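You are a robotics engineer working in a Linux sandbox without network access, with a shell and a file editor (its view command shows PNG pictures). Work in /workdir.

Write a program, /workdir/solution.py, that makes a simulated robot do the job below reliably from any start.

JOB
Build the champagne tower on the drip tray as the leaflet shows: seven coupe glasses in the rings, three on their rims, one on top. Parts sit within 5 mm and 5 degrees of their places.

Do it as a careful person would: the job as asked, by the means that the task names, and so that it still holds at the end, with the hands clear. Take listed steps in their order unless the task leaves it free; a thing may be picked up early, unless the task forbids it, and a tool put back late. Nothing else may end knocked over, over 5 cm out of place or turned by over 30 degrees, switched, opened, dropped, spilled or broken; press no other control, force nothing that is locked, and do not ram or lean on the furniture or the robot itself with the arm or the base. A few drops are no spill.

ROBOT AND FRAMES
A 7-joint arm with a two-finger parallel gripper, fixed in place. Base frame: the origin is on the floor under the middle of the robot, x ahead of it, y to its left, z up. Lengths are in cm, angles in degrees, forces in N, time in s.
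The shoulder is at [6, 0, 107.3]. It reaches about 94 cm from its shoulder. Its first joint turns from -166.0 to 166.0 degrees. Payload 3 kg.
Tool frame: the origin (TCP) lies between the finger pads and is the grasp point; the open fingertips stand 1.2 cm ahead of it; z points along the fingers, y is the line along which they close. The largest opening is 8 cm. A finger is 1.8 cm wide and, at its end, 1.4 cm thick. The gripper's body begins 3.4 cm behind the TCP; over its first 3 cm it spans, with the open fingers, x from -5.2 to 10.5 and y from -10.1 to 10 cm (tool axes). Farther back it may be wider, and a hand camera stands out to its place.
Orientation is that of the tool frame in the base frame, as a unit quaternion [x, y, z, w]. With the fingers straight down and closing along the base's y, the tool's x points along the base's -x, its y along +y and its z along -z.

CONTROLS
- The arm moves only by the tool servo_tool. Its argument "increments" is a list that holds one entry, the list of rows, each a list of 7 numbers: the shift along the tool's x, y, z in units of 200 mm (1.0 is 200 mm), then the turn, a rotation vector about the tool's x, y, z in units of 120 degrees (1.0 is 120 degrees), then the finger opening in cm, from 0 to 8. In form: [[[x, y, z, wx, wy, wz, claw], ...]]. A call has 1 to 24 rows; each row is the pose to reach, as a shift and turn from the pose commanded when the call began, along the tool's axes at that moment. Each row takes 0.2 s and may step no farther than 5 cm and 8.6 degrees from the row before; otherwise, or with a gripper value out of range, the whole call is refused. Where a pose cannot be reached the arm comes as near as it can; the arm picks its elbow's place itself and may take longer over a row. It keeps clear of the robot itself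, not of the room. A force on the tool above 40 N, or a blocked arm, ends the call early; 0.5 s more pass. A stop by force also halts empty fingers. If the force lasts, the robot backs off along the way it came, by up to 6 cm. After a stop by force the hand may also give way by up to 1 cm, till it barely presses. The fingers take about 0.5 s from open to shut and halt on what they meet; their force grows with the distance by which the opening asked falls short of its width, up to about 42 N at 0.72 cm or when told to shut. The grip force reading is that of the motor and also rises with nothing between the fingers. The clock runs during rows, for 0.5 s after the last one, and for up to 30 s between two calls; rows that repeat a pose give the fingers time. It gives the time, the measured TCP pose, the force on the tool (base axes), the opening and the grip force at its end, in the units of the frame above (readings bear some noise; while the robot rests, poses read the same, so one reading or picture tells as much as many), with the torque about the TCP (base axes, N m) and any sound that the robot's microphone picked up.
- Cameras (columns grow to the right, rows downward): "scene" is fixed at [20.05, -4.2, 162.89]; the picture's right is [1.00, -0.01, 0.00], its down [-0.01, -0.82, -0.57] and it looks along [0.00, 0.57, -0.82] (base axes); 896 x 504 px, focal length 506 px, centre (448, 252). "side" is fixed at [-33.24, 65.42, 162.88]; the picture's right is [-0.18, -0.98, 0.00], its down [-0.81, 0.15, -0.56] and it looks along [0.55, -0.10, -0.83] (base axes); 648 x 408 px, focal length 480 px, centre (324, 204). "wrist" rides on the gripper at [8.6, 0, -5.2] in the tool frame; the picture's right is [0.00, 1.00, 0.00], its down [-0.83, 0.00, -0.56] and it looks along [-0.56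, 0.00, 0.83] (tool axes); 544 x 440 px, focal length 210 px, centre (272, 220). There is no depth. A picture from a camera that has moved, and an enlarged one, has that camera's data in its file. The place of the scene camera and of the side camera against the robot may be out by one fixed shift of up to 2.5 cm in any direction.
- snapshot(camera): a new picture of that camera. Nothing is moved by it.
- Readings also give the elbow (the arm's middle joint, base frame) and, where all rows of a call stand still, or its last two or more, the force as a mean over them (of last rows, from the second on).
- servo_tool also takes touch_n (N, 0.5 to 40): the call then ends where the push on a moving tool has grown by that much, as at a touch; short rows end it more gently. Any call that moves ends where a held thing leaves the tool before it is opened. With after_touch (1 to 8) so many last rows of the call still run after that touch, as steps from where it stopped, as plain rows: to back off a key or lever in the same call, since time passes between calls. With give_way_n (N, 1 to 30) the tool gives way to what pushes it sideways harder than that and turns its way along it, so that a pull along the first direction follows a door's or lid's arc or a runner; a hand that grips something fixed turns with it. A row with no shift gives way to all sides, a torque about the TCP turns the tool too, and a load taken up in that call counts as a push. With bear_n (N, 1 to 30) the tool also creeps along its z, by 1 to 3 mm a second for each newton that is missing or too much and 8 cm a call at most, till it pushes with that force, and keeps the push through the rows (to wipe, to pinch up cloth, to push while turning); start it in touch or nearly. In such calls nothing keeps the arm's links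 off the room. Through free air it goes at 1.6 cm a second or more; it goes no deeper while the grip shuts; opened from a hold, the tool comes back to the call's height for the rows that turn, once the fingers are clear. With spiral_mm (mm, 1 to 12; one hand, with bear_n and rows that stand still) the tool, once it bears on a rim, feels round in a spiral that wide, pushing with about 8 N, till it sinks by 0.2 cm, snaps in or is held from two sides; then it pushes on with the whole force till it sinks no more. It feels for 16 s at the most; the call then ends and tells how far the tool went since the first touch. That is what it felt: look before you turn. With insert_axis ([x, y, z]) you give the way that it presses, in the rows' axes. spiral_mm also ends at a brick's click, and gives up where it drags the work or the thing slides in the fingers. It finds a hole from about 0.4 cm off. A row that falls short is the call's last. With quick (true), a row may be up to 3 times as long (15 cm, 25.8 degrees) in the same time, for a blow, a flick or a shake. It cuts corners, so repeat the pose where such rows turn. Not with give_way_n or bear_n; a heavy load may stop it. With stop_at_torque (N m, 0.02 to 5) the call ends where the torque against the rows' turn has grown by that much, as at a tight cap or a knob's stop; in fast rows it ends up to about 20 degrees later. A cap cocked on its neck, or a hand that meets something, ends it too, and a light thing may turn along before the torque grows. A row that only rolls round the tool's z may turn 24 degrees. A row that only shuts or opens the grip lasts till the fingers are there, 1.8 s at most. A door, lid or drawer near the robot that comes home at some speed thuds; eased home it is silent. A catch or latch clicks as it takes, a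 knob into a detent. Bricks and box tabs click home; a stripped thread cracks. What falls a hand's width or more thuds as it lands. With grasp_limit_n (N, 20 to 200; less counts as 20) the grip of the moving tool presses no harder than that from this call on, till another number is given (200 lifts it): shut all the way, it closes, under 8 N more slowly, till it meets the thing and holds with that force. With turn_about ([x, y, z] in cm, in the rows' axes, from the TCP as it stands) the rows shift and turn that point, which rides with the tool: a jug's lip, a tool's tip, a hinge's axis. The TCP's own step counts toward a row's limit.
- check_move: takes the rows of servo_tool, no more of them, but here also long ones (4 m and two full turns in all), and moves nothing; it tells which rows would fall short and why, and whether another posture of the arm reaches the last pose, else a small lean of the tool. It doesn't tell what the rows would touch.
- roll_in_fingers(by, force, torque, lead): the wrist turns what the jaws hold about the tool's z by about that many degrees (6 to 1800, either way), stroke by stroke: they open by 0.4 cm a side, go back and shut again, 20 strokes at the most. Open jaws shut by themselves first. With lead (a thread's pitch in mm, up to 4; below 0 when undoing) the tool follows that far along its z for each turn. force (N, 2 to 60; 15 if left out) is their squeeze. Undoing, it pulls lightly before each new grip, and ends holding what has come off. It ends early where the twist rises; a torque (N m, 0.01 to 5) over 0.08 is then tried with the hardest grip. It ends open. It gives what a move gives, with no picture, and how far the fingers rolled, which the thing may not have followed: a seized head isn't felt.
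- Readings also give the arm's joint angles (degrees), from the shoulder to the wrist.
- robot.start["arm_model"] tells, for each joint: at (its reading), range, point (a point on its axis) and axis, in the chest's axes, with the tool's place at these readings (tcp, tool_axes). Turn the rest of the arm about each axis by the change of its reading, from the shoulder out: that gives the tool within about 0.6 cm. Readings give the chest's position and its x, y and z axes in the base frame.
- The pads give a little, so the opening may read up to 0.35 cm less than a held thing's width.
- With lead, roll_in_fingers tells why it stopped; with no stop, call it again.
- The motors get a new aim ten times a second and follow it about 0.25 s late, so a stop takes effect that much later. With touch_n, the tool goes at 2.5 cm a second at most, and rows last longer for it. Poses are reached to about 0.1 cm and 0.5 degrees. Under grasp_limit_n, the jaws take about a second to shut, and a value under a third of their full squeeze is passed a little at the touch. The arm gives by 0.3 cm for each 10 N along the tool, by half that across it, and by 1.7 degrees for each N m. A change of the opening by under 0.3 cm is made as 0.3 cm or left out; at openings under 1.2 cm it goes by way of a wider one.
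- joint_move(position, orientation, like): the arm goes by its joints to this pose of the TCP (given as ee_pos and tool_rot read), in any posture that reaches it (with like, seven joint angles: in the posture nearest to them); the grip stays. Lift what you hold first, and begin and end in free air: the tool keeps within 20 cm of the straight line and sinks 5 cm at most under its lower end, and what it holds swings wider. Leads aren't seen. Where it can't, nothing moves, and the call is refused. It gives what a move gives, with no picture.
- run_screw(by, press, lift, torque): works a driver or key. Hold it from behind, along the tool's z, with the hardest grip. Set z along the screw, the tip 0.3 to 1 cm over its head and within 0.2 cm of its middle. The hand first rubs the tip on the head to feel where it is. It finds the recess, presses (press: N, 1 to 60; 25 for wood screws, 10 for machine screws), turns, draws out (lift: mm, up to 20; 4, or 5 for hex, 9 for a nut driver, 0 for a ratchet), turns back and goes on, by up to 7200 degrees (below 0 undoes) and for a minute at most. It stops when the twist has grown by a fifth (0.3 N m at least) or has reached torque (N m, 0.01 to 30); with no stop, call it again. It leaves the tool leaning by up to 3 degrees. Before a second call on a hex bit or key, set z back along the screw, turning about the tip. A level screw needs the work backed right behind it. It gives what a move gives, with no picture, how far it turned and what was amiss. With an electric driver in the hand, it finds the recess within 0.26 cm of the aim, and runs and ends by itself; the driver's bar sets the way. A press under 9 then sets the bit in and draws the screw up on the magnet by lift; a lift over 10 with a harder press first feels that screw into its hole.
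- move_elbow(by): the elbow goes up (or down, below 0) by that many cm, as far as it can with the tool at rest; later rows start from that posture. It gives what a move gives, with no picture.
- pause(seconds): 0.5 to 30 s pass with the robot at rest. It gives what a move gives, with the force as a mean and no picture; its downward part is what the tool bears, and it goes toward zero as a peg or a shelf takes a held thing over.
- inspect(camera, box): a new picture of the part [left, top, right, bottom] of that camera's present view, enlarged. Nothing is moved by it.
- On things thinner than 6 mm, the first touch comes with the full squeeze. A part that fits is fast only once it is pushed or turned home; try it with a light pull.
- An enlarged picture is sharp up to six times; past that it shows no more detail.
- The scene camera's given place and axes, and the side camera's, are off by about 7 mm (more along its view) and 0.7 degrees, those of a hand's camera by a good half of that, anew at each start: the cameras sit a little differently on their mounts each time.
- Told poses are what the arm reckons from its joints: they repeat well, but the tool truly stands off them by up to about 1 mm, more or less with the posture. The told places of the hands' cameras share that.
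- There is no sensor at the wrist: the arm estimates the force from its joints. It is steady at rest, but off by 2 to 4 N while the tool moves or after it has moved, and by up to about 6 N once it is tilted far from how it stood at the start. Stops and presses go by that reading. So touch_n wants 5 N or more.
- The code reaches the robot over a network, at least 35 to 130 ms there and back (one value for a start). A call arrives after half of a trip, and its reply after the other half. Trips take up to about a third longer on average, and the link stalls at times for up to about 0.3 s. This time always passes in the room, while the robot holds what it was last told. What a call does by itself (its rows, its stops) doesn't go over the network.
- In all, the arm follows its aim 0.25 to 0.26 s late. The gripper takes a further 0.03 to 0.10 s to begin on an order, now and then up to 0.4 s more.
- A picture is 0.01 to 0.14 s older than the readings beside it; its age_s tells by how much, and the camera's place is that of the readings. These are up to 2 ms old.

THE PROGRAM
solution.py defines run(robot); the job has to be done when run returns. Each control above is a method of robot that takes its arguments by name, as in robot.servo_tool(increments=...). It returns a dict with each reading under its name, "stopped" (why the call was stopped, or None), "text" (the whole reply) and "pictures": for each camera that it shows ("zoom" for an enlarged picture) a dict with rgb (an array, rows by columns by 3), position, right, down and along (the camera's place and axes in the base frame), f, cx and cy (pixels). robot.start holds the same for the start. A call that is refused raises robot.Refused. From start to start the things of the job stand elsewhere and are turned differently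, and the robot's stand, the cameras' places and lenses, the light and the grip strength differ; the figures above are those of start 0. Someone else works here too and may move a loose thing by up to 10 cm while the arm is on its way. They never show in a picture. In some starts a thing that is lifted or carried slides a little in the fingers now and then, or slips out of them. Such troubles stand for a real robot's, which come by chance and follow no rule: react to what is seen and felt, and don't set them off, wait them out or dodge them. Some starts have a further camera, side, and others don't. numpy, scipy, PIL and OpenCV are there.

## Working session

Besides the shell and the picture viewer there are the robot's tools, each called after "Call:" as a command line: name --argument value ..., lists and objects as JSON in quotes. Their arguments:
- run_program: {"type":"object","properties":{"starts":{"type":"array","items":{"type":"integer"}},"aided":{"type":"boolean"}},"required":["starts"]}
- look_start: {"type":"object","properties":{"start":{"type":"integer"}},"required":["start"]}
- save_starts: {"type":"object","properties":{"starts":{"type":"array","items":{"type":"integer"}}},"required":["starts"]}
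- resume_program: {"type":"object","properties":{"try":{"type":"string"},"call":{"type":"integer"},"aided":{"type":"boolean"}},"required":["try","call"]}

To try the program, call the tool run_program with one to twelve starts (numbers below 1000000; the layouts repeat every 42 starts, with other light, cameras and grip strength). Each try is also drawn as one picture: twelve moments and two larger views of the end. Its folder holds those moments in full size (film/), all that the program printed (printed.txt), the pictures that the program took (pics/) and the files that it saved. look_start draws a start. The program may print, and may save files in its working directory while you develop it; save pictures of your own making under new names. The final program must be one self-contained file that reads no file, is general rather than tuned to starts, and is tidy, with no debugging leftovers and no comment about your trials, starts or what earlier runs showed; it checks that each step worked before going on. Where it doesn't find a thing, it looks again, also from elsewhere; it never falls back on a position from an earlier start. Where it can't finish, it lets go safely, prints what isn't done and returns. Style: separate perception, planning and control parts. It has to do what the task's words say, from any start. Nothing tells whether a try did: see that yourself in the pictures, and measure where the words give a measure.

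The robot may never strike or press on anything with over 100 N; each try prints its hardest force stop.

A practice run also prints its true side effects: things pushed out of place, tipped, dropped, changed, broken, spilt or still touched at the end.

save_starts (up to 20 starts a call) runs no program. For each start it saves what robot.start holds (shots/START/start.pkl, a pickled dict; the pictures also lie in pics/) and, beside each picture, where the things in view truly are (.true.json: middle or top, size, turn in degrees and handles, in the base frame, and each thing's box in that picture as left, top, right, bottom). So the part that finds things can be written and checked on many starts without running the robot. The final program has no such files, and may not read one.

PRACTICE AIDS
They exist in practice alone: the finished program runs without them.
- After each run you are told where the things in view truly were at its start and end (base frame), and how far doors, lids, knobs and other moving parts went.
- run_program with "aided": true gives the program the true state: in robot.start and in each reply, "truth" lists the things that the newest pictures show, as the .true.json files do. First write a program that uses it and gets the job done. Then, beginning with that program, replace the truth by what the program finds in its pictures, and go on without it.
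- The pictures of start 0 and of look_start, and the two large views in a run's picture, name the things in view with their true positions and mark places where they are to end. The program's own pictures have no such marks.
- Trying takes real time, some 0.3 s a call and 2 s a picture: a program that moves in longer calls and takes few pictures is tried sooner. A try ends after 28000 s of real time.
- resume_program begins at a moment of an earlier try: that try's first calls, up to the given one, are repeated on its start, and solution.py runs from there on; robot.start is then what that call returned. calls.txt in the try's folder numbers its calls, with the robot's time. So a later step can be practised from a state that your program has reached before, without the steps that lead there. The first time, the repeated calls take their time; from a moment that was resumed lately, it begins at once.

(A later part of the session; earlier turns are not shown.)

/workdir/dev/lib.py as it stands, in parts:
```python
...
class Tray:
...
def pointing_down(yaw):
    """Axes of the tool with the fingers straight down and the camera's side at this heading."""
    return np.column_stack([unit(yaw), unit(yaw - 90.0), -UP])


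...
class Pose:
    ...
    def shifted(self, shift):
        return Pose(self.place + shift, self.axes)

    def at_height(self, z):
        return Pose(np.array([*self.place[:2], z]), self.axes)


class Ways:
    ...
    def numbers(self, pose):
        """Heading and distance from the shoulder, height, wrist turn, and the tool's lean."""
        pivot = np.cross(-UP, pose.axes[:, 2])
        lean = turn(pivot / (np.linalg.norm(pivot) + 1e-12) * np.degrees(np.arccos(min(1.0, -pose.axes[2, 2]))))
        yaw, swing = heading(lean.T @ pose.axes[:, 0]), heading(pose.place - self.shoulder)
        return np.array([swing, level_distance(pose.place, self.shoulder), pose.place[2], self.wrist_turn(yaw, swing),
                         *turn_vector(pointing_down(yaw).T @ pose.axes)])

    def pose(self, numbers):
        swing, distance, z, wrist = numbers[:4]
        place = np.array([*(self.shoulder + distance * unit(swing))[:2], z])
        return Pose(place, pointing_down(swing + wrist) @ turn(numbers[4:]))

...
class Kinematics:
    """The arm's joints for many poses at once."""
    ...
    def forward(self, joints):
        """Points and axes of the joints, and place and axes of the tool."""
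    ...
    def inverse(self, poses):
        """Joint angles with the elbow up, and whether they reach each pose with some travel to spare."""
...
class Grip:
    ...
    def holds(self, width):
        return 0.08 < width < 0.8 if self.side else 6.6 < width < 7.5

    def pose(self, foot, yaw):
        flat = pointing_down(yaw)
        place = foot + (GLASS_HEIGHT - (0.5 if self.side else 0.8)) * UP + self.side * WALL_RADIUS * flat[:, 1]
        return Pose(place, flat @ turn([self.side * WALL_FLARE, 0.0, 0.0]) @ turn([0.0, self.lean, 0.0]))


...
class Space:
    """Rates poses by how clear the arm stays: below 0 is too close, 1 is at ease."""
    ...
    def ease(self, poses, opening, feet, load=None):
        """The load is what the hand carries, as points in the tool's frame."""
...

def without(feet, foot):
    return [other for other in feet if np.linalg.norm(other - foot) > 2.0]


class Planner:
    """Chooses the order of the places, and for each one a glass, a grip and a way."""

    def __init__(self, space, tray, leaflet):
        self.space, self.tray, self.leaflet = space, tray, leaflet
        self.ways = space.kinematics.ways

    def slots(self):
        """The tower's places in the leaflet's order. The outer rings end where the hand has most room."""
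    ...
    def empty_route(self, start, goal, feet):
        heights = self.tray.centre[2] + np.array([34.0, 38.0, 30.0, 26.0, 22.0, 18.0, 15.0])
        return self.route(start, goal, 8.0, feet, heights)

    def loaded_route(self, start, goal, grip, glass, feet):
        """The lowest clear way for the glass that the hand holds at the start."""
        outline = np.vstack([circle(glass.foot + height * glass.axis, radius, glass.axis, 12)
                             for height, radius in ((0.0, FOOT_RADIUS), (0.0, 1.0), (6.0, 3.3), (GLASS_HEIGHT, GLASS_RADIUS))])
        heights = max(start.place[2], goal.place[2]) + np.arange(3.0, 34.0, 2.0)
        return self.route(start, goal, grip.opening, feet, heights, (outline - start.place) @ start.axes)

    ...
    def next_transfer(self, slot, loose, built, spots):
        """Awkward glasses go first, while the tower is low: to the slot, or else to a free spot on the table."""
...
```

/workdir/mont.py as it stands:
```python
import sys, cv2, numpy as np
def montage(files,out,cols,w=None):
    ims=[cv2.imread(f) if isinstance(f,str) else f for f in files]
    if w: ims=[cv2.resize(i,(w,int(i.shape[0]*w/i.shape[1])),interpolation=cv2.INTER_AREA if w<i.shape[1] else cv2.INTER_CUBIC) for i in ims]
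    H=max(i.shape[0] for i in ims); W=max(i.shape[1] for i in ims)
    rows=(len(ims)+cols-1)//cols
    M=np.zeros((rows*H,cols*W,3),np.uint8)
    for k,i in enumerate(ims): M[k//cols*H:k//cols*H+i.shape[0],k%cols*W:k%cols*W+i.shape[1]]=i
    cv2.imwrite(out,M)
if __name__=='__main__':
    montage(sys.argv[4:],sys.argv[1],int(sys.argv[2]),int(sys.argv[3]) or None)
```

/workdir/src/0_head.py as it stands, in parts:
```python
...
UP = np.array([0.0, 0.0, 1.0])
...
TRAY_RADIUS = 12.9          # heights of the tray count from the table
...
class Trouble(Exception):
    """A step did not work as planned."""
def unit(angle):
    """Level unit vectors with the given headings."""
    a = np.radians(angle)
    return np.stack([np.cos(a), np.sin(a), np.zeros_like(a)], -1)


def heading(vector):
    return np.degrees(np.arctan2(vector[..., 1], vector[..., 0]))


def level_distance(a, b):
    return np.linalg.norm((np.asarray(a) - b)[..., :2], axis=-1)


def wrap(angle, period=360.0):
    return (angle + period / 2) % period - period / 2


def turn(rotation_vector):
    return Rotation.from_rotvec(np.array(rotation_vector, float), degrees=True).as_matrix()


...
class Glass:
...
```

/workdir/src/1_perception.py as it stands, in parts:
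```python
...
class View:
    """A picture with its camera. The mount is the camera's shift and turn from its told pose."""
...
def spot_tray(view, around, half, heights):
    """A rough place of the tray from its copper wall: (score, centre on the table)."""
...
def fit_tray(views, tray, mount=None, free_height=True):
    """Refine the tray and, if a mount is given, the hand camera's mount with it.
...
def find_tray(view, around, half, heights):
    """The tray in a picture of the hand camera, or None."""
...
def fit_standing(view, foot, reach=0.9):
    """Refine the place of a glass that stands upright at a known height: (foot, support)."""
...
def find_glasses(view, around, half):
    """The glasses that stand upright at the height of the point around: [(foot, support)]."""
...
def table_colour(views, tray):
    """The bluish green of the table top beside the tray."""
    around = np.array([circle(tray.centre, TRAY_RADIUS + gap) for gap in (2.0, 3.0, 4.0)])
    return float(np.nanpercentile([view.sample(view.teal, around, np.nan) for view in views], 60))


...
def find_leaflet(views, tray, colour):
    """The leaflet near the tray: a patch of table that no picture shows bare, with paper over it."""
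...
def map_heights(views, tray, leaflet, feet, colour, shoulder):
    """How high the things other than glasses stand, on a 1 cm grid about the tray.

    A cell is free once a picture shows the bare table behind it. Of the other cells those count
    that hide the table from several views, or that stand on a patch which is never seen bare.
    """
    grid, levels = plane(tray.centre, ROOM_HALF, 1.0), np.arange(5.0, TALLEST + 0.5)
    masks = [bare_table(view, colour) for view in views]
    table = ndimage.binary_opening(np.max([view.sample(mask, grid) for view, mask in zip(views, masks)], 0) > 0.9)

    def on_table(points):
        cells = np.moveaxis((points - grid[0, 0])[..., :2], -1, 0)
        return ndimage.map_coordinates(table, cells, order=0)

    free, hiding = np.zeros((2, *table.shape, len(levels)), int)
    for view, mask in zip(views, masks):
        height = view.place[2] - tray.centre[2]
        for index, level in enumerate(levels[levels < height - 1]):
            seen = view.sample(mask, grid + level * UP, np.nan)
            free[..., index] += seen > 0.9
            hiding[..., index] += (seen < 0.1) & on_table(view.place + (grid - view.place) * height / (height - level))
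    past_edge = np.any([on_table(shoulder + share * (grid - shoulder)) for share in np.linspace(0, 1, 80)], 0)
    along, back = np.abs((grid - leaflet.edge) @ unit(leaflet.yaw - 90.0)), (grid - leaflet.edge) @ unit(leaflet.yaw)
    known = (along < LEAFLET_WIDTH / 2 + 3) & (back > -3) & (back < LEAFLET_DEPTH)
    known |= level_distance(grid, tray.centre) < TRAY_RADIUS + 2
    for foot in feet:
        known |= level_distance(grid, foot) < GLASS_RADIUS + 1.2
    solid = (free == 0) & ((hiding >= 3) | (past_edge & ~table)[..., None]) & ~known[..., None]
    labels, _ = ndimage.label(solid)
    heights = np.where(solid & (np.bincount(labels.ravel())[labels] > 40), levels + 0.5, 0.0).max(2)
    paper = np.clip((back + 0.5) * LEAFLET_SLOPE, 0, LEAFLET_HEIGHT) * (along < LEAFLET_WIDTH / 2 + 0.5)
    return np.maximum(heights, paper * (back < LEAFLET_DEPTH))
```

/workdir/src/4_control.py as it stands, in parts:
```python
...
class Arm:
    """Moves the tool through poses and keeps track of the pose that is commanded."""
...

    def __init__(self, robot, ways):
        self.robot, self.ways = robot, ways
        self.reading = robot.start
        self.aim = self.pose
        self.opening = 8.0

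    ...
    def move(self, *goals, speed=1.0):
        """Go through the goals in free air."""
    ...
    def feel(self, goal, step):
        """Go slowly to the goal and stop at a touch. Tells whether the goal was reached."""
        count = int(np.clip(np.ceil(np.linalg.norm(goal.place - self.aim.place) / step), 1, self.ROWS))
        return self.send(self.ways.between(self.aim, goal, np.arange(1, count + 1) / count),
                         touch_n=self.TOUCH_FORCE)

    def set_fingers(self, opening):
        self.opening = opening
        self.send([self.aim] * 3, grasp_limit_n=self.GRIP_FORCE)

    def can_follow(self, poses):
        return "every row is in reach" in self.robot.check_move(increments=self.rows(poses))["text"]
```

View /workdir/v/m2.png

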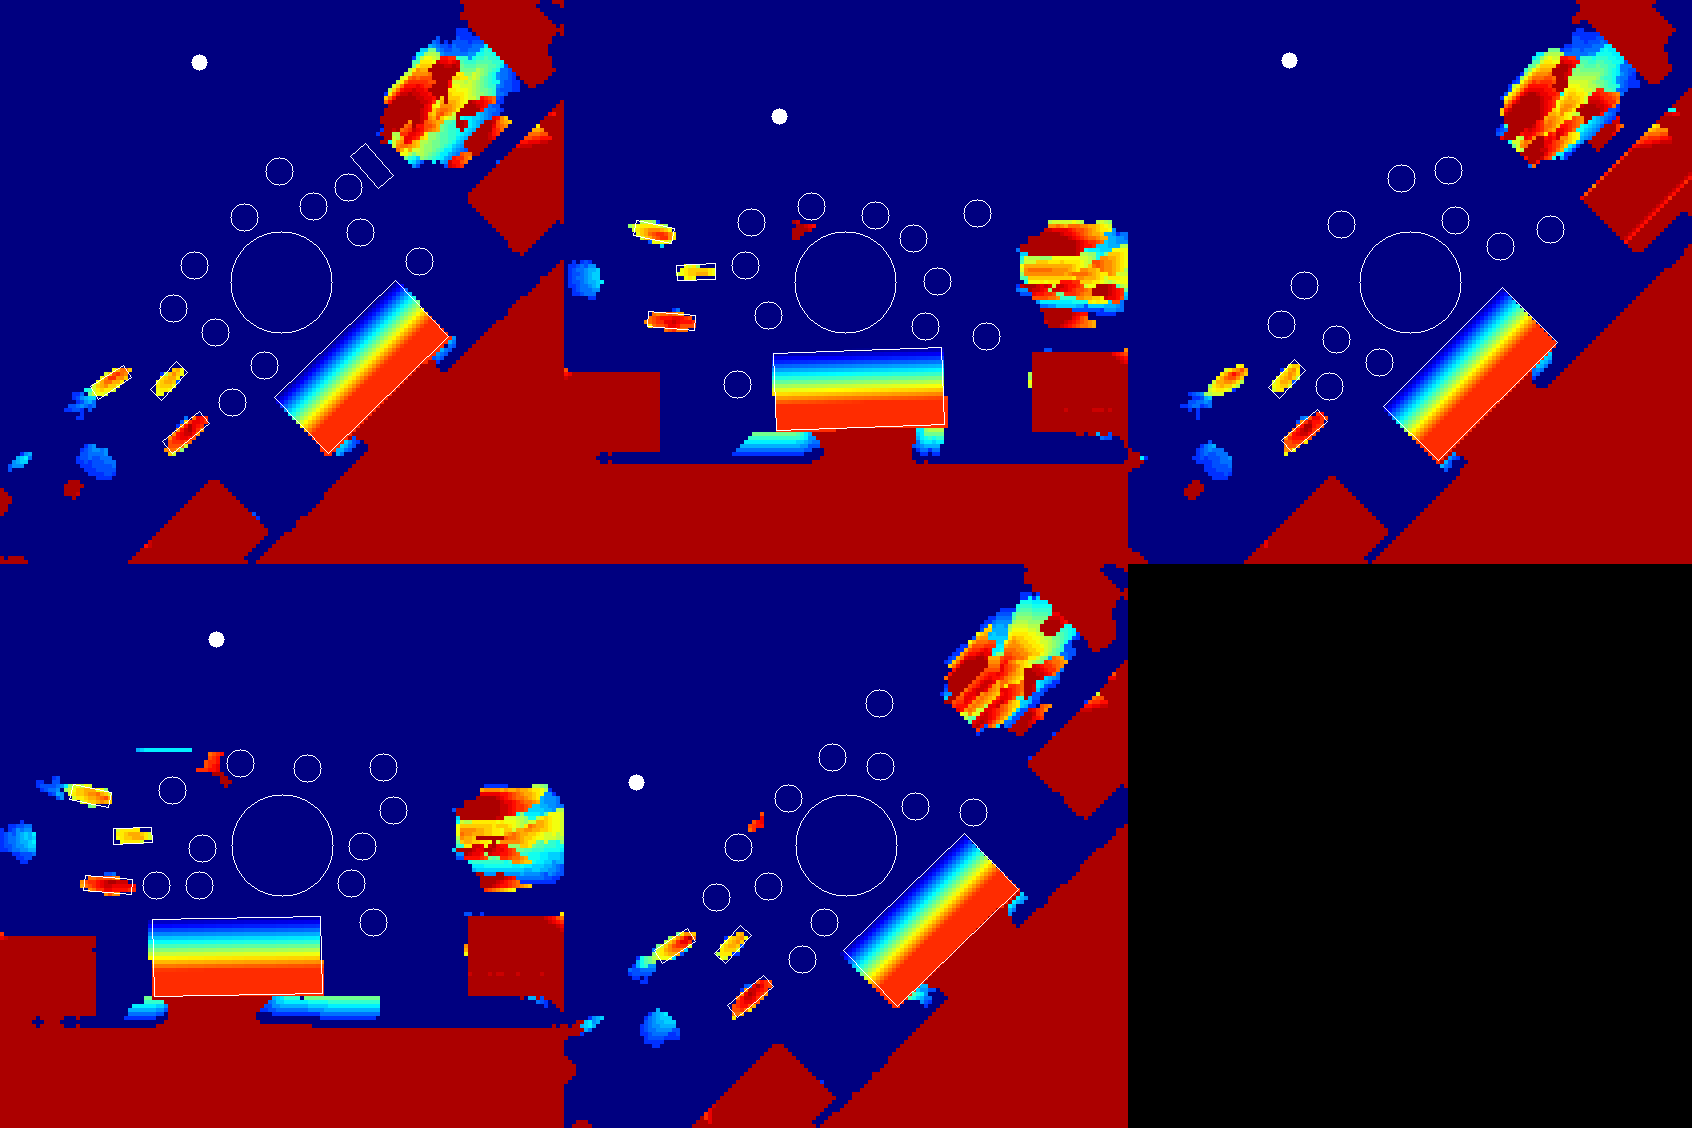

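```bash
cd /workdir && python - <<'EOF'
s=open('src/1_perception.py').read()
s=s.replace('''    A cell is free once a picture shows the bare table behind it. Of the other cells those count
    that hide the table from several views, or that stand on a patch which is never seen bare.
''','''    A cell is free once a picture shows the bare table behind it. Of the other cells those count
    that stand on a patch which is never seen bare, or join one and hide the table from several views.
''')
s=s.replace('''    free, hiding = np.zeros((2, *table.shape, len(levels)), int)
''','''    fingers = ndimage.binary_dilation(~np.any(masks, 0), iterations=3)
    free, hiding = np.zeros((2, *table.shape, len(levels)), int)
''')
s=s.replace('''        height = view.place[2] - tray.centre[2]
        for index''','''        height, mask = view.place[2] - tray.centre[2], np.where(fingers, 0.5, mask)
        for index''')
s=s.replace('''    solid = (free == 0) & ((hiding >= 3) | (past_edge & ~table)[..., None]) & ~known[..., None]
    labels, _ = ndimage.label(solid)
    heights = np.where(solid & (np.bincount(labels.ravel())[labels] > 40), levels + 0.5, 0.0).max(2)
''','''    standing = (free == 0) & ndimage.binary_opening(past_edge & ~table & ~known)[..., None]
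    solid = ndimage.binary_propagation(standing, mask=standing | (free == 0) & (hiding >= 2) & ~known[..., None])
    heights = np.where(solid, levels + 0.5, 0.0).max(2)
''')
open('src/1_perception.py','w').write(s)
EOF
cat src/0_head.py src/1_perception.py src/2_poses.py src/3a_kin.py src/3b_plan.py > dev/lib.py; python dev/t_plan.py | grep -v -E "lean=0\) r .. psi ... ... \[1. 1.\]"
```

```text
4 1.5988402366638184
   0       Grip(side=0, lean=24) r 85 psi 350 349 [0.4 1. ] z 94 1.9s
   8       Grip(side=0, lean=0) r 77 psi 253 255 [0.9 1. ] z 102 0.7s
   9       Grip(side=0, lean=0) r 34 psi 214 211 [0.7 1. ] z 102 0.6s
   10       Grip(side=0, lean=0) r 74 psi 132 134 [0.8 1. ] z 103 0.3s
6 1.585550308227539
   0       Grip(side=0, lean=-24) r 68 psi 234 233 [0.7 1. ] z 97 2.0s
   1       Grip(side=0, lean=-35) r 24 psi 315 225 [1.  0.6] z 93 2.1s
   2       Grip(side=0, lean=24) r 27 psi 190 108 [0.4 1. ] z 93 1.8s
   9       Grip(side=0, lean=0) r 34 psi 161 161 [0.9 1. ] z 102 0.6s
   10       Grip(side=0, lean=-12) r 38 psi 118 118 [0.7 1. ] z 103 0.3s
8 1.5514805316925049
   0       Grip(side=0, lean=-12) r 78 psi 273 271 [1. 1.] z 94 1.9s
   4 stage Grip(side=0, lean=-24) r 82 psi 118 167 [0.2 1. ] z 93 1.9s
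20 1.5857222080230713
   0       Grip(side=0, lean=12) r 32 psi 214 212 [1. 1.] z 86 1.8s
   1       Grip(side=0, lean=-12) r 81 psi 226 224 [0.6 1. ] z 94 1.8s
   2       Grip(side=-1, lean=0) r 63 psi 83 106 [0.1 1. ] z 94 1.7s
24 1.554145097732544
   0       Grip(side=0, lean=12) r 30 psi 198 197 [0.7 1. ] z 86 1.9s
   1       Grip(side=0, lean=-24) r 85 psi 140 187 [0.8 0.8] z 94 1.7s
   10       Grip(side=0, lean=0) r 61 psi 217 217 [0.7 1. ] z 103 0.3s
```

View /workdir/v/m2.png

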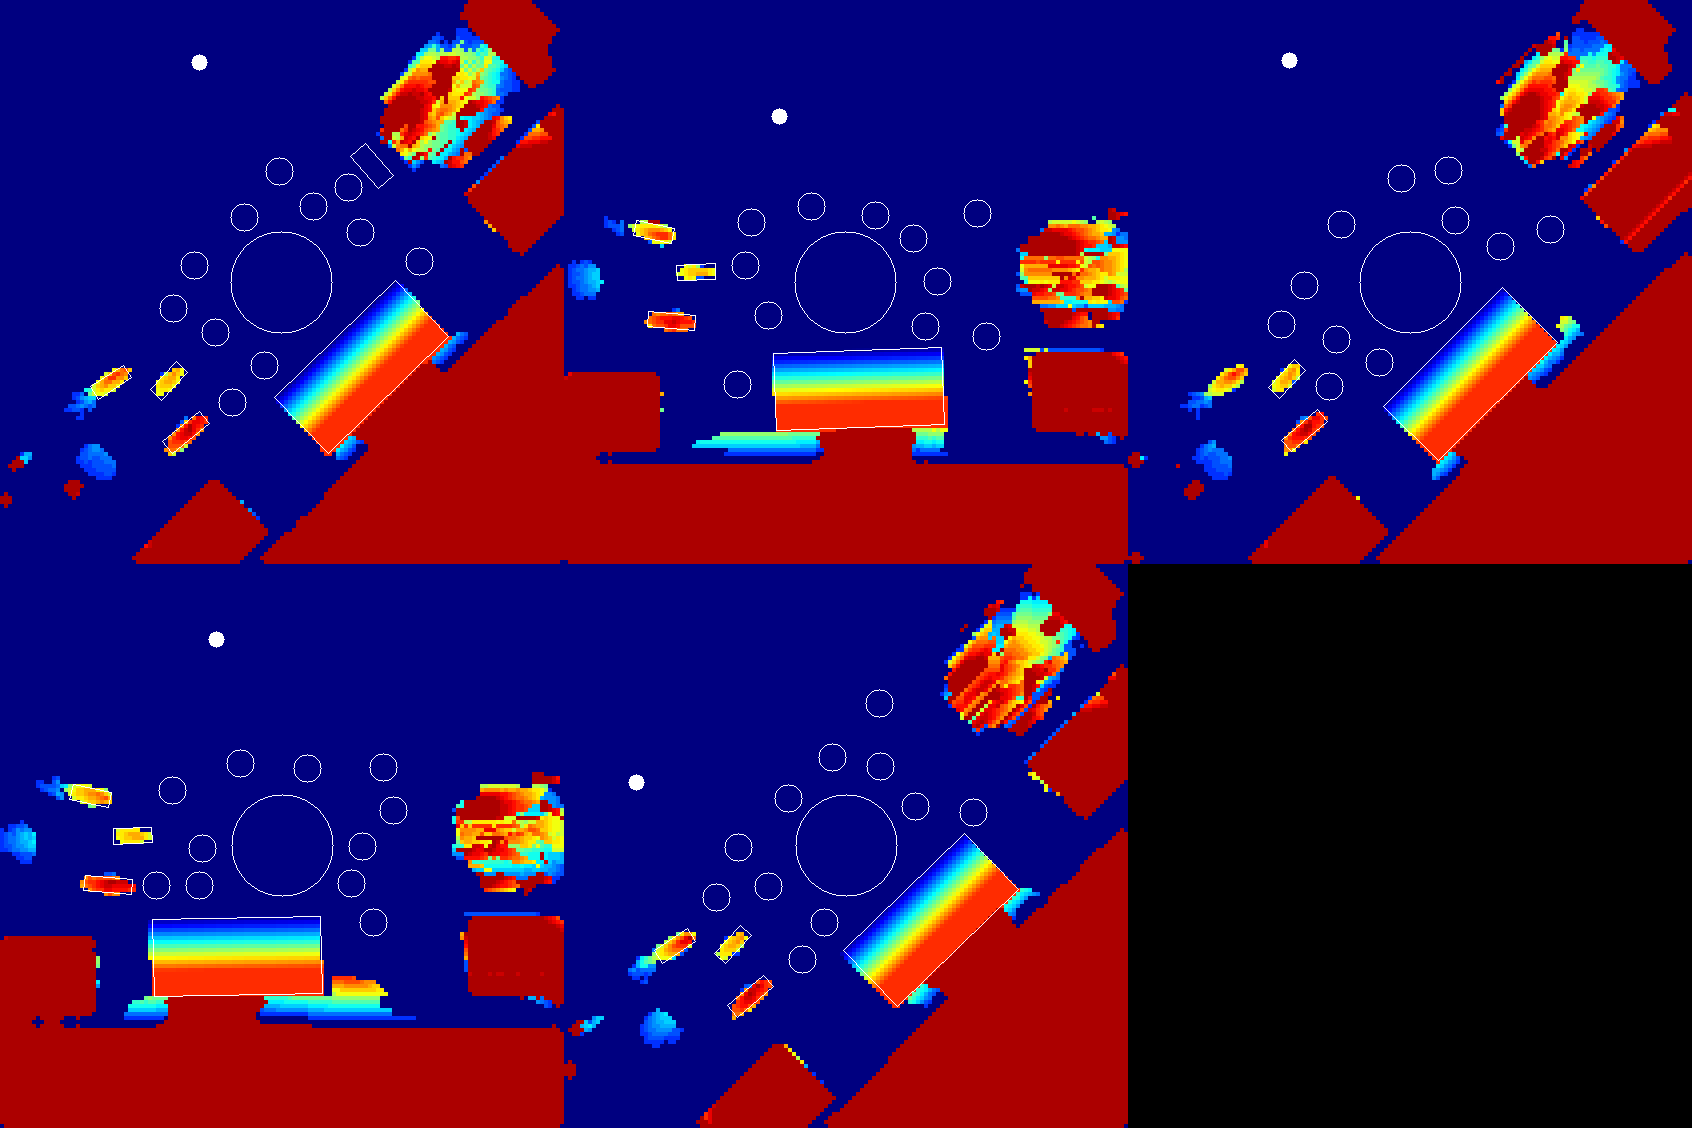

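```bash
cd /workdir && sed -i 's/(hiding >= 2)/(hiding >= 3)/' src/1_perception.py && cat >> src/1_perception.py <<'EOF'


def gather_glasses(views, tray):
    """The feet of the glasses on the table that at least two views agree on."""
    sightings = [(np.linalg.norm(view.place - foot) / support, foot) for view in views
                 for foot, support in find_glasses(view, tray.centre, 60.0) if off_tray(foot, tray)]
    groups = []
    for _, foot in sorted(sightings, key=lambda pair: pair[0]):
        group = next((group for group in groups if level_distance(foot, group[0]) < 2.0), None)
        if group is None:
            groups.append([foot])
        else:
            group.append(foot)
    return [np.median(group[:3], 0) for group in groups if len(group) > 1]


def off_tray(foot, tray):
    return level_distance(foot, tray.centre) > TRAY_RADIUS + 2.0


def follow_glasses(view, feet, around, tray):
    """The feet once more, with those that have been moved near a point put where the picture shows them."""
    seen = [foot for foot, support in find_glasses(view, around, 24.0) if support > 0.6 and off_tray(foot, tray)]
    feet = list(feet)
    for new in seen:
        if all(level_distance(new, foot) > 1.0 for foot in feet):
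            gone = [foot for foot in feet if level_distance(new, foot) < 13.0
                    and fit_standing(view, foot, 0.6)[1] < 0.35]
            if gone:
                feet = without(feet, min(gone, key=lambda foot: level_distance(new, foot)))
            feet = without(feet, new) + [new]
    return feet
EOF
python - <<'EOF'
s=open('/workdir/src/3b_plan.py').read()
w='''def without(feet, foot):
    return [other for other in feet if np.linalg.norm(other - foot) > 2.0]


'''
s=s.replace(w,'')
s=s.replace('''class Planner:''','''def seating(pose, glass, target):
    """The pose that stands the glass, held so at the given pose, upright on the target."""
    pivot = np.cross(glass.axis, UP)
    righting = turn(np.degrees(pivot)) if glass.tilt > 1.5 else np.eye(3)
    return Pose(target + righting @ (pose.place - glass.foot), righting @ pose.axes)


def carried(glass, start, goal):
    """Where a held glass is once the tool has gone from start to goal."""
    rotation = goal.axes @ start.axes.T
    return Glass(goal.place + rotation @ (glass.foot - start.place), rotation @ glass.axis)


def overhead_pose(kinematics, point):
    """A pose from which the hand camera looks straight down from the point, or from as near it as it gets."""
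    swing, wanted = heading(point - kinematics.shoulder), level_distance(point, kinematics.shoulder) - 4.0
    poses = [kinematics.ways.pose(np.array([swing, distance, point[2], 350.0, 0.0, 35.0, 0.0]))
             for distance in sorted(np.arange(20.0, 90.0, 2.0), key=lambda distance: abs(distance - wanted))]
    joints, reached = kinematics.inverse(poses)
    return poses[np.argmax(reached & (joints[:, 1] > -60) & (joints[:, 3] > 56))]


class Planner:''')
open('/workdir/src/3b_plan.py','w').write(s)
s=open('/workdir/src/0_head.py').read()
s=s.replace('def wrap(',w+'def wrap(')
open('/workdir/src/0_head.py','w').write(s)
s=open('/workdir/src/4_control.py').read()
s=s.replace('''    def __init__(self, robot, ways):
        self.robot, self.ways = robot, ways
''','''    def __init__(self, robot, kinematics):
        self.robot, self.kinematics, self.ways = robot, kinematics, kinematics.ways
''')
s=s[:s.index('    def can_follow')]+'''    def raise_elbow(self):
        """Return to the posture that the plans count on. The tool has to be in free air."""
        (joints,), (reached,) = self.kinematics.inverse([self.aim])
        planned, present = self.kinematics.forward(np.array([joints, self.reading["joint angles"]]))[0]
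        elbow_drift, wrist_drift = np.linalg.norm(planned - present, axis=1)[3:5]
        if reached and (elbow_drift > 8.0 or wrist_drift > 1.2):
            try:
                self.reading = self.robot.joint_move(
                    position=self.aim.place.tolist(), like=joints.tolist(),
                    orientation=Rotation.from_matrix(self.aim.axes).as_quat().tolist())
            except self.robot.Refused:
                self.reading = self.robot.move_elbow(by=20.0)
            self.aim = self.pose
'''
open('/workdir/src/4_control.py','w').write(s)
EOF
cat > src/5_job.py <<'EOF'


class Surveyor:
    """Takes the hand camera round to find the tray, the leaflet, the glasses and the free room."""

    TRAY_VIEWS = [(34, 95, 0), (19, 140, 18), (19, 220, -18), (34, 265, 0), (34, 350, 0)]   # height, wrist, lean
    TABLE_VIEWS = [(-15, 8, 38), (-34, 12, 38), (-54, -2, 38), (-34, -16, 38), (-36, -26, 58), (-46, -4, 58),
                   (-30, 16, 58), (0, 12, 58), (-12, -10, 58), (0, -32, 58), (16, -10, 58), (32, 16, 58),
                   (44, -4, 58), (36, -26, 58), (32, -16, 38), (34, 12, 38), (15, 8, 38)]     # right, back, height

    def __init__(self, robot, arm):
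        self.robot, self.arm = robot, arm
        self.shoulder = arm.kinematics.shoulder
        self.mount = np.zeros(6)

    def look(self):
        return View(self.robot.snapshot(camera="wrist")["pictures"]["wrist"], self.mount)

    def look_from(self, pose):
        self.arm.move(self.arm.aim.at_height(max(self.arm.aim.place[2], pose.place[2] - 15.0)), pose)
        self.arm.raise_elbow()
        return self.look()

    def over(self, point, height, wrist, lean):
        return Pose(point + height * UP, pointing_down(heading(point - self.shoulder) + wrist) @ turn([0.0, lean, 0.0]))

    def tray_guesses(self):
        """Rough places of the tray: from the fixed cameras, then from a sweep of the hand camera."""
        heights = self.shoulder[2] + np.arange(-46.0, -15.0, 3.0)
        for camera in sorted(set(self.robot.start["pictures"]) - {"wrist"}):
            view = View(self.robot.snapshot(camera=camera)["pictures"][camera])
            yield spot_tray(view, self.shoulder, 90.0, heights)
        for swing in heading(self.arm.aim.place - self.shoulder) + np.array([0.0, -45.0, 45.0]):
            view = self.look_from(self.over(self.shoulder + 45.0 * unit(swing), 15.0, 180.0, 0.0))
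            yield spot_tray(view, self.shoulder, 90.0, heights)

    def study_tray(self):
        """Find the tray and calibrate the hand camera on it: (tray, views)."""
        for score, rough in self.tray_guesses():
            if score < 0.35:
                continue
            self.arm.move(self.arm.aim.at_height(rough[2] + 40.0))
            views = [self.look_from(self.over(rough, 40.0, 180.0, 0.0))]
            tray = find_tray(views[0], rough, 15.0, rough[2] + np.arange(-8.0, 9.0, 2.0))
            if tray is None:
                continue
            views += [self.look_from(self.over(tray.centre, *view)) for view in self.TRAY_VIEWS]
            tray, mount, support = fit_tray(views, tray, self.mount)
            if min(support) > 0.6:
                self.mount = mount
                return tray, views
        raise Trouble("the drip tray was not found")

    def study_table(self, tray, yaw, offset=0.0):
        points = [tray.centre + right * unit(yaw - 90.0) + back * unit(yaw) + (height + offset) * UP
                  for right, back, height in self.TABLE_VIEWS]
        return [self.look_from(overhead_pose(self.arm.kinematics, point)) for point in points]


class Builder:
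    """Builds the tower glass by glass and checks each step."""

    GLASSES = 11
    TRIES = 5
    HOVER = 4.5             # over the grip, for a close look with the fingertips clear of the rim

    def __init__(self, robot):
        self.arm = Arm(robot, Kinematics(robot.start))
        self.surveyor = Surveyor(robot, self.arm)
        self.tray = self.planner = None
        self.loose, self.built, self.spots = [], [], []

    def survey(self):
        kinematics = self.arm.kinematics
        self.tray, views = self.surveyor.study_tray()
        colour = table_colour(views, self.tray)
        leaflet = find_leaflet(views, self.tray, colour)
        yaw = leaflet.yaw if leaflet else heading(self.tray.centre - kinematics.shoulder)
        for offset in (0.0, 4.0):
            views += self.surveyor.study_table(self.tray, yaw, offset)
            self.loose, leaflet = gather_glasses(views, self.tray), find_leaflet(views, self.tray, colour)
            if leaflet and len(self.loose) >= self.GLASSES:
                break
        if leaflet is None:
            raise Trouble("the leaflet was not found")
        heights = map_heights(views, self.tray, leaflet, self.loose, colour, kinematics.shoulder)
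        self.planner = Planner(Space(kinematics, self.tray, heights), self.tray, leaflet)

    def go_over(self, pose):
        """Take the empty hand to a place above the pose."""
        route = self.planner.empty_route(self.arm.aim, pose.shifted(self.HOVER * UP), self.loose + self.built)
        if route is None:
            raise Trouble("there is no clear way to the glass")
        self.arm.move(route[0])
        self.arm.opening = 8.0
        self.arm.move(route[1])
        self.arm.raise_elbow()

    def still_there(self, foot):
        """Look at the glasses near this one. Gives its exact foot, or None if any of them was moved."""
        view, before = self.surveyor.look(), self.loose
        self.loose = follow_glasses(view, before, foot, self.tray)
        if any(all(new is not old for old in before) for new in self.loose):
            return None
        exact, support = fit_standing(view, foot)
        if support < 0.45:
            raise Trouble("a glass is not where it was")
        return exact

    def pick(self, transfer):
        """Take the glass. Gives it as it is held, or None if things have changed since the plan."""
        arm, grip, foot = self.arm, transfer.grip, transfer.source
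        self.go_over(grip.pose(foot, transfer.pick_yaw))
        for height in (self.HOVER, self.HOVER):
            foot = self.still_there(foot)
            if foot is None:
                return None
            arm.opening = grip.opening
            arm.move(grip.pose(foot, transfer.pick_yaw).shifted(height * UP), speed=0.7)
        if not arm.feel(grip.pose(foot, transfer.pick_yaw), 0.4):
            raise Trouble("the fingers met something above the glass")
        arm.set_fingers(grip.closing)
        self.check_hold(grip)
        self.loose = without(self.loose, foot)
        self.spots.append(foot)
        return Glass(foot, UP)

    def check_hold(self, grip):
        if not grip.holds(self.arm.width):
            raise Trouble("the fingers hold no glass")

    def carry(self, glass, grip, *goals, speed):
        """Move with the glass, then see how it sits in the fingers."""
        start = self.arm.pose
        self.arm.move(*goals, speed=speed)
        self.check_hold(grip)
        glass, support = fit_glass(self.surveyor.look(), carried(glass, start, self.arm.pose))
        if support < 0.4:
            raise Trouble("the glass can't be made out in the fingers")
        return glass

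    def place(self, glass, transfer):
        """Stand the held glass on the target. Gives where it stands."""
        arm, grip, target = self.arm, transfer.grip, transfer.target
        route = self.planner.loaded_route(arm.aim, grip.pose(target, transfer.place_yaw), grip, glass,
                                          self.loose + self.built)
        if route is None:
            raise Trouble("there is no clear way for the glass")
        glass = self.carry(glass, grip, *route, speed=0.5)
        seat = seating(arm.pose, glass, target)
        glass = self.carry(glass, grip, seat.at_height(arm.aim.place[2]), seat.shifted(2.5 * UP), speed=0.3)
        seat = seating(arm.pose, glass, target)
        arm.move(seat.shifted(2.5 * UP), speed=0.3)
        if not arm.feel(seat.shifted(0.6 * UP), 0.3):
            raise Trouble("the glass met something above its place")
        if arm.feel(seat.shifted(-0.5 * UP), 0.05) or arm.pose.place[2] > seat.place[2] + 0.25:
            raise Trouble("the glass did not sit down where it should")
        arm.set_fingers(grip.opening)
        arm.move(arm.aim.shifted(self.HOVER * UP), speed=0.3)
        foot, support = fit_standing(self.surveyor.look(), target)
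        if support < 0.45:
            raise Trouble("the glass does not stand where it was put")
        return foot

    def fill(self, slot):
        for _ in range(self.GLASSES):
            transfer = self.planner.next_transfer(slot, self.loose, self.built, self.spots)
            if transfer is None:
                raise Trouble("no glass can be brought to the next place")
            glass = self.pick(transfer)
            if glass is None:
                continue
            foot = self.place(glass, transfer)
            if transfer.target is slot:
                self.built.append(foot)
                return
            self.loose.append(foot)

    def build(self):
        self.survey()
        for slot in self.planner.slots():
            self.fill(slot)
        self.arm.move(self.arm.aim.shifted(10 * UP), speed=0.5)


def run(robot):
    builder = Builder(robot)
    try:
        builder.build()
    except Trouble as trouble:
        print(f"Not done: {trouble}; {len(builder.built)} of {Builder.GLASSES} glasses stand in the tower.")
    else:
        print("The tower stands.")
EOF
cat > dev/hook.py <<'EOF'


# ======== dev hook ========
import pickle as _pk, time as _tm, traceback as _tb
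np.set_printoptions(precision=2,suppress=True,linewidth=250)
_LOG=[]; _OUT=open('dev.txt','w'); _S={'n':0,'truth':[]}
def _p(*a): print(f"[{_S['n']}]",*a,file=_OUT,flush=True)
class _Spy:
    def __init__(s,r): s._r=r; s.start=r.start; s.Refused=r.Refused
    def __getattr__(s,name):
        f=getattr(s._r,name)
        def g(**k):
            _S['n']+=1
            try: r=f(**k)
            except s._r.Refused as e: _p('REFUSED',name,e); raise
            if r.get('truth'): _S['truth']=r['truth']
            if 'ee_pos' in r: _S['r']=r
            _LOG.append((_S['n'],name,{a:b for a,b in k.items()},{a:b for a,b in r.items() if a!='pictures'}))
            if r.get('stopped'): _p('stop:',r['stopped'][:150],r.get('ee_pos'),r.get('wrist_force'),r.get('grip_width'))
            if name in('joint_move','move_elbow'): _p(name,r['joint angles'])
            for l in r['text'].split('\n'):
                if any(w in l.lower() for w in('sound','heard','thud','short')): _p('text:',l[:200])
            return r
        return g
def _near(p):
    G=[t for t in _S['truth'] if t['name']=='coupe glass']
    if not G: return ''
    t=min(G,key=lambda t:np.linalg.norm(np.array(t['centre'])-p)); return f"err {p-np.array(t['centre'])} tilt {t['tilt']}"
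def _wrap(cls,name,after):
    f=getattr(cls,name)
    def g(s,*a,**k):
        try: r=f(s,*a,**k)
        except Trouble as e: _p('TROUBLE in',name,e); raise
        after(s,r,*a); return r
    setattr(cls,name,g)
def _sv(s,r):
    _p('tray',s.tray.centre,'%.1f'%s.tray.yaw,'mount',s.surveyor.mount,'leaflet',s.planner.leaflet.edge,s.planner.leaflet.yaw,len(s.loose),'glasses')
    _S['survey']=dict(tray=(s.tray.centre,s.tray.yaw),mount=s.surveyor.mount,loose=list(s.loose),leaflet=(s.planner.leaflet.edge,s.planner.leaflet.yaw),heights=_S.get('H'),n=_S['n'])
_mh=map_heights
def map_heights(*a): _S['H']=_mh(*a); return _S['H']
_wrap(Builder,'survey',_sv)
def _nt(s,T,slot,loose,built,*a):
    if T is None: return
    P=[T.grip.pose(T.source,T.pick_yaw),T.grip.pose(T.target,T.place_yaw)]
    _p('PLAN',len(built),'slot' if T.target is slot else 'STAGE',T.grip,T.source,'r%.0f'%level_distance(T.source,s.ways.shoulder),'->',T.target,'psi',np.array([s.ways.numbers(p)[3] for p in P]).round(),'ease',s.space.ease(P,T.grip.opening,without(loose+built,T.source)))
_wrap(Planner,'next_transfer',_nt)
_wrap(Builder,'still_there',lambda s,r,f:_p('  see','MOVED' if r is None else f'{r-f} {_near(r+4.4*UP)}'))
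_wrap(Builder,'pick',lambda s,r,t:_p('  grip',s.arm.width,s.arm.reading['grasp_force'],s.arm.reading['joint angles']))
_fg=fit_glass
def fit_glass(view,guess):
    g,sup=_fg(view,guess); _p('  held d',g.foot-guess.foot,'tilt %.1f sup %.2f'%(g.tilt,sup),_near(g.foot+4.4*g.axis),'w',_S['r']['grip_width']); return g,sup
_wrap(Builder,'place',lambda s,r,g,t:_p('  placed off',r-t.target,'target',_near(t.target+4.4*UP)))
_run=run
def run(robot):
    t=_tm.time()
    try: _run(_Spy(robot))
    except Exception: _p(_tb.format_exc()); raise
    finally:
        _p('real %.0f s'%(_tm.time()-t)); _pk.dump(dict(log=_LOG,survey=_S.get('survey'),start={a:b for a,b in robot.start.items() if a!='pictures'}),open('log.pkl','wb'))
EOF
cat > build.sh <<'EOF'
#!/bin/bash
cd /workdir; cat src/*.py > dev/lib.py
if [ "$1" = final ]; then cp dev/lib.py solution.py; else cat dev/lib.py dev/hook.py > solution.py; fi
python -m pyflakes solution.py 2>/dev/null; python -c "import ast;ast.parse(open('solution.py').read())"; wc -l solution.py
EOF
chmod +x build.sh; ./build.sh
```

```text
1133 solution.py
```

Call:
run_program --starts '[4,0]' --aided true

```text
start 4: the program ran to its end; ended at 71 s after 51 calls; force stops 0; side effects: none; picture: runs/010_start4/film.png
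truly, at the start (base frame, cm): drip tray middle [60.8, 20.5, 74.9], turned -45.0 degrees; coupe glass middle [33.2, 19.9, 78.4], turned -130.0 degrees; coupe glass middle [73.3, 4.0, 78.4], turned -35.0 degrees; coupe glass middle [42.0, 28.4, 78.4], turned -32.0 degrees; coupe glass middle [56.7, -1.3, 78.4], turned 46.0 degrees; coupe glass middle [48.5, 40.3, 78.4], turned -13.0 degrees; coupe glass middle [81.6, 16.2, 78.4], turned -47.0 degrees; coupe glass middle [37.1, 37.1, 78.4], turned -45.0 degrees; coupe glass middle [67.3, -6.5, 78.4], turned -91.0 degrees; coupe glass middle [55.6, 55.0, 78.4], turned 138.0 degrees; coupe glass middle [91.0, 8.1, 78.4], turned -144.0 degrees; coupe glass middle [44.6, 11.3, 78.4], turned -61.0 degrees; truffle pack middle [31.8, 43.1, 74.9], turned 41.0 degrees
truly, at the end (base frame, cm): drip tray middle [60.8, 20.5, 74.9], turned -45.0 degrees; coupe glass middle [33.2, 19.9, 78.4], turned -130.0 degrees; coupe glass middle [73.3, 4.0, 78.4], turned -35.0 degrees; coupe glass middle [42.0, 28.4, 78.4], turned -32.0 degrees; coupe glass middle [56.7, -1.3, 78.4], turned 46.0 degrees; coupe glass middle [48.5, 40.3, 78.4], turned -13.0 degrees; coupe glass middle [81.6, 16.2, 78.4], turned -47.0 degrees; coupe glass middle [37.1, 37.1, 78.4], turned -45.0 degrees; coupe glass middle [67.3, -6.5, 78.4], turned -91.0 degrees; coupe glass middle [55.6, 55.0, 78.4], turned 138.0 degrees; coupe glass middle [91.0, 8.1, 78.4], turned -144.0 degrees; coupe glass middle [44.6, 11.3, 78.4], turned -61.0 degrees; round balloon middle [85.5, -7.7, 85.2], turned -43.0 degrees; star balloon middle [98.4, -3.4, 88.6], turned -50.0 degrees; tower leaflet middle [82.0, 40.5, 87.3], turned -46.0 degrees; heart balloon middle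 [85.8, -22.2, 84.5], turned -57.0 degrees
truly, parts that move: pink favor box inner wall turns from 90 (shut) to 0 (open) degrees: -0 at the start, -0 to -0 on the way, -0 at the end; pink favor box wall top turns from 90 (shut) to 0 (open) degrees: -0 at the start, -0 to -0 on the way, -0 at the end; pink favor box right front ear turns from 90 (shut) to 0 (open) degrees: -0 at the start, -0 to -0 on the way, -0 at the end; pink favor box front wall turns from 90 (shut) to 0 (open) degrees: -0 at the start, -0 to -0 on the way, -0 at the end; pink favor box left front ear turns from 90 (shut) to 0 (open) degrees: -0 at the start, -0 to -0 on the way, -0 at the end
Not done: there is no clear way to the glass; 0 of 11 glasses stand in the tower.

start 0: the program ran to its end; ended at 142 s after 80 calls; force stops 0; side effects: none; picture: runs/010_start0/film.png
truly, at the start (base frame, cm): drip tray middle [21.9, 52.3, 74.9], turned -45.0 degrees; coupe glass middle [6.0, 68.2, 78.4], turned -36.0 degrees; coupe glass middle [36.2, 38.0, 78.4], turned -45.0 degrees; coupe glass middle [2.1, 56.5, 78.4], turned -45.0 degrees; coupe glass middle [29.5, 17.5, 78.4], turned 14.0 degrees; coupe glass middle [16.4, 71.4, 78.4], turned -45.0 degrees; coupe glass middle [41.0, 45.9, 78.4], turned -42.0 degrees; coupe glass middle [-5.2, 63.4, 78.4], turned -10.0 degrees; coupe glass middle [34.8, 27.6, 78.4], turned -46.0 degrees; coupe glass middle [6.9, 82.4, 78.4], turned 14.0 degrees; coupe glass middle [56.0, 44.3, 78.4], turned -53.0 degrees; coupe glass middle [3.6, 44.5, 78.4], turned 41.0 degrees; truffle pack middle [-7.1, 75.0, 74.9], turned 41.0 degrees
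truly, at the end (base frame, cm): drip tray middle [21.9, 52.3, 74.9], turned -45.0 degrees; coupe glass middle [6.0, 68.2, 78.4], turned -36.0 degrees; coupe glass middle [36.2, 38.0, 78.4], turned -45.0 degrees; coupe glass middle [2.1, 56.5, 78.4], turned -45.0 degrees; coupe glass middle [29.5, 17.5, 78.4], turned 14.0 degrees; coupe glass middle [16.4, 71.4, 78.4], turned -45.0 degrees; coupe glass middle [41.0, 45.9, 78.4], turned -42.0 degrees; coupe glass middle [-5.2, 63.4, 78.4], turned -10.0 degrees; coupe glass middle [34.8, 27.6, 78.4], turned -46.0 degrees; coupe glass middle [6.9, 82.4, 78.4], turned 14.0 degrees; coupe glass middle [56.0, 44.3, 78.4], turned -53.0 degrees; coupe glass middle [3.6, 44.5, 78.4], turned 41.0 degrees; tower leaflet middle [40.0, 71.2, 87.3], turned -47.0 degrees; round balloon middle [46.6, 24.1, 85.2], turned -43.0 degrees
Not done: the drip tray was not found; 0 of 11 glasses stand in the tower.
```

```bash
cd /workdir && cat runs/010_start4/dev.txt runs/010_start0/dev.txt | cut -c1-250; ls runs/010_start0/pics | grep png | tr '\n' ' '; python mont.py v/m1.png 3 480 $(ls runs/010_start0/pics/*wrist.png | sed -n 2,7p)
```

```text
[20] joint_move [73.9, -12.8, 0.6, 138.2, -16.5, 20.8, -156.4]
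[33] joint_move [33.6, -42.7, -1.1, 133.0, -9.6, 55.6, -164.2]
[36] joint_move [3.2, -57.3, -1.4, 140.3, -11.0, 63.0, -163.0]
[51] tray [60.78 20.59 74.09] 14.9 mount [ 0.17  0.16 -0.48 -0.21  0.06 -0.01] leaflet [75.44 34.06 74.09] 44.0 11 glasses
[51] PLAN 0 slot Grip(side=0, lean=24) [91.    8.17 74.09] r85 -> [60.78 20.59 74.59] psi [349. 349.] ease [0.41 1.  ]
[51] TROUBLE in pick there is no clear way to the glass
[51] real 40 s
[32] joint_move [72.9, -19.8, 0.2, 117.3, 0.2, 82.4, -0.3]
[63] text: out of reach, approached as far as the arm can: row 19 (row 19: the arm would meet the robot's body; short by 0.8 cm and 3.0 degrees)
[64] REFUSED joint_move it found no way there; nothing moved
[65] move_elbow [140.3, -20.9, -19.1, 117.3, -6.9, 82.5, 2.5]
[73] joint_move [68.4, 15.2, 1.7, 116.9, 11.5, 62.9, 30.1]
[80] TROUBLE in survey the drip tray was not found
[80] real 67 s
000_scene.png 000_side.png 000_wrist.png 001_scene.png 005_wrist.png 007_wrist.png 010_wrist.png 012_wrist.png 015_wrist.png 017_wrist.png 018_side.png 024_wrist.png 026_wrist.png 029_wrist.png 031_wrist.png 034_wrist.png 036_wrist.png 042_wrist.png 045_wrist.png 048_wrist.png 050_wrist.png 053_wrist.png 055_wrist.png 058_wrist.png 062_wrist.png 066_wrist.png 068_wrist.png 071_wrist.png 073_wrist.png 076_wrist.png 078_wrist.png 083_wrist.png 087_wrist.png 089_wrist.png 093_wrist.png 095_wrist.png 098_wrist.png 100_wrist.png 
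```

View /workdir/v/m1.png

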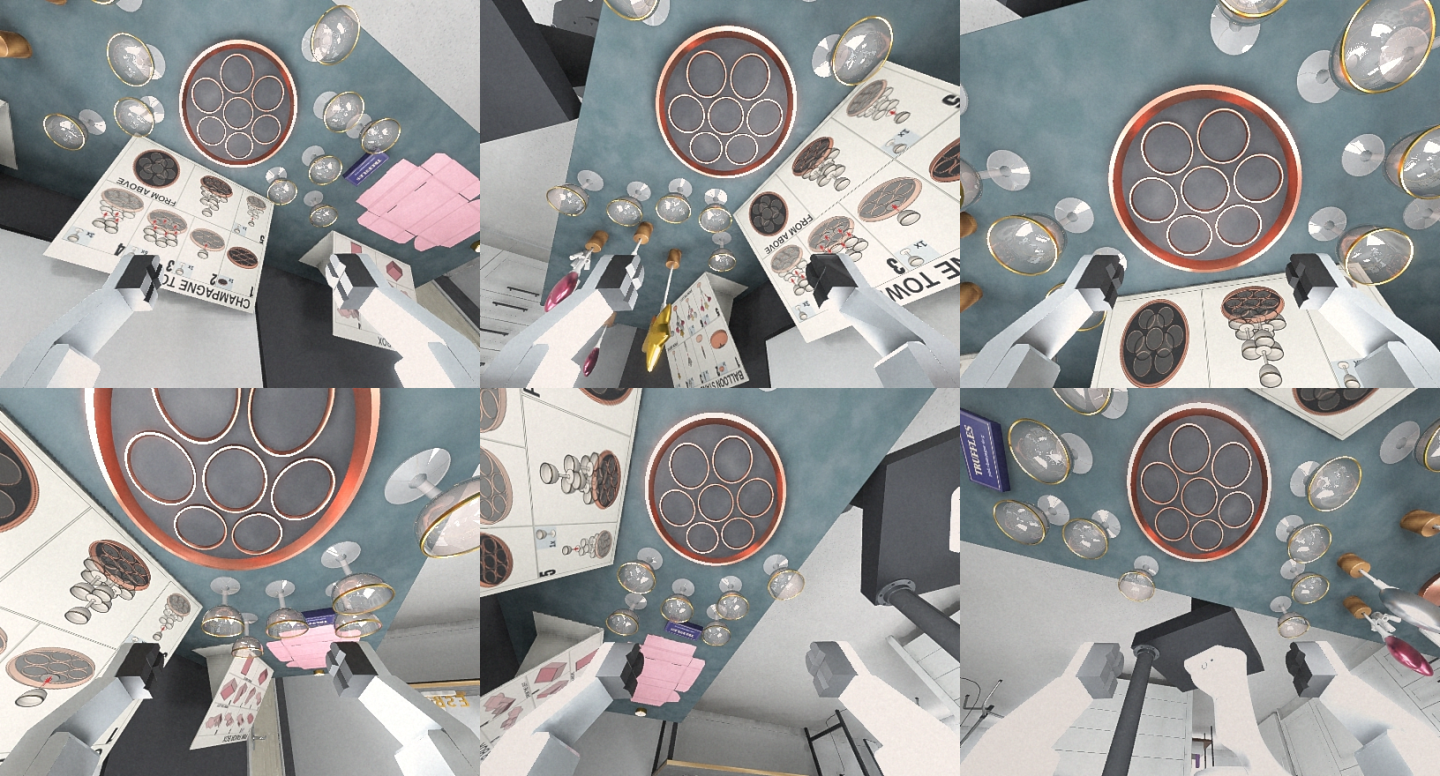

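```bash
cd /workdir && cat > dev/load.py <<'EOF'
import json,glob,cv2,pickle,numpy as np
def pic(f):
    d=json.load(open(f[:-4]+'.json')); d=dict(d); d['rgb']=cv2.imread(f)[...,::-1].copy(); return d
def pics(run,cam='wrist'): return sorted(glob.glob(f'/workdir/runs/{run}/pics/*_{cam}.png'))
def log(run): return pickle.load(open(f'/workdir/runs/{run}/log.pkl','rb'))
EOF
cat runs/010_start0/pics/005_wrist.json; echo; python - <<'EOF'
import sys; sys.path.insert(0,'/workdir/dev')
from lib import *; from load import *
F=pics('010_start0')[1:7]
try:
    V=[View(pic(f)) for f in F]
    print(fit_tray(V,Tray(np.array([21.9,52.3,74]),15.),np.zeros(6)))
except Exception as e: print(repr(e))
EOF
```

```text
{"position": [18.56, 43.19, 121.55], "right": [-0.9603, 0.2791, -0.0026], "down": [0.2297, 0.7958, 0.5603], "along": [0.1584, 0.5375, -0.8283], "f": 210.4, "cx": 272.0, "cy": 220.0, "age_s": 0.019}
(Tray(centre=array([21.83106421, 52.24267936, 74.06630566]), yaw=np.float64(14.975821142073777)), array([-0.22399632,  0.17359258,  1.22284225, -0.13549923,  0.00348231,
        0.42362385]), [np.float64(0.9976190476190476), np.float64(1.0), np.float64(1.0), np.float64(0.8738095238095238), np.float64(1.0), np.float64(1.0)])
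```

```bash
cd /workdir && python - <<'EOF'
import sys; sys.path.insert(0,'/workdir/dev')
from lib import *; from load import *
np.set_printoptions(precision=2,suppress=True,linewidth=200)
F=pics('010_start0')[1:7]
V=[View(pic(f)) for f in F]
sh=np.array([6,0,107.3])
sc,rough=spot_tray(View(pic(pics('010_start0','scene')[1])),sh,90,sh[2]+np.arange(-46.,-15,3)); print(sc,rough)
t=find_tray(V[0],rough,15,rough[2]+np.arange(-8,9,2.)); print(t)
for v in V: print(find_tray(v,t.centre,15,t.centre[2]+np.arange(-4,5,2.)))
print(fit_tray(V,t,np.zeros(6)))
EOF
```

```text
0.4872986972332001 [21.  51.5 76.3]
Tray(centre=array([21.49, 51.37, 74.95]), yaw=np.float64(15.35463493908355))
Tray(centre=array([21.49, 51.37, 74.95]), yaw=np.float64(15.354633412416842))
Tray(centre=array([20.95, 52.53, 74.95]), yaw=np.float64(15.337927287225556))
Tray(centre=array([21.23, 52.11, 75.19]), yaw=np.float64(15.411994288861496))
Tray(centre=array([22.14, 51.18, 74.61]), yaw=np.float64(15.304151513136269))
Tray(centre=array([22.64, 51.79, 74.95]), yaw=np.float64(15.342073663580846))
Tray(centre=array([22.33, 53.03, 74.97]), yaw=np.float64(15.324595700564457))
(Tray(centre=array([21.83, 52.24, 74.05]), yaw=np.float64(14.93437428806403)), array([-0.22,  0.17,  1.21, -0.13, -0.02,  0.46]), [np.float64(0.9976190476190476), np.float64(0.919047619047619), np.float64(1.0), np.float64(0.8714285714285714), np.float64(0.9), np.float64(0.46190476190476193)])
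```

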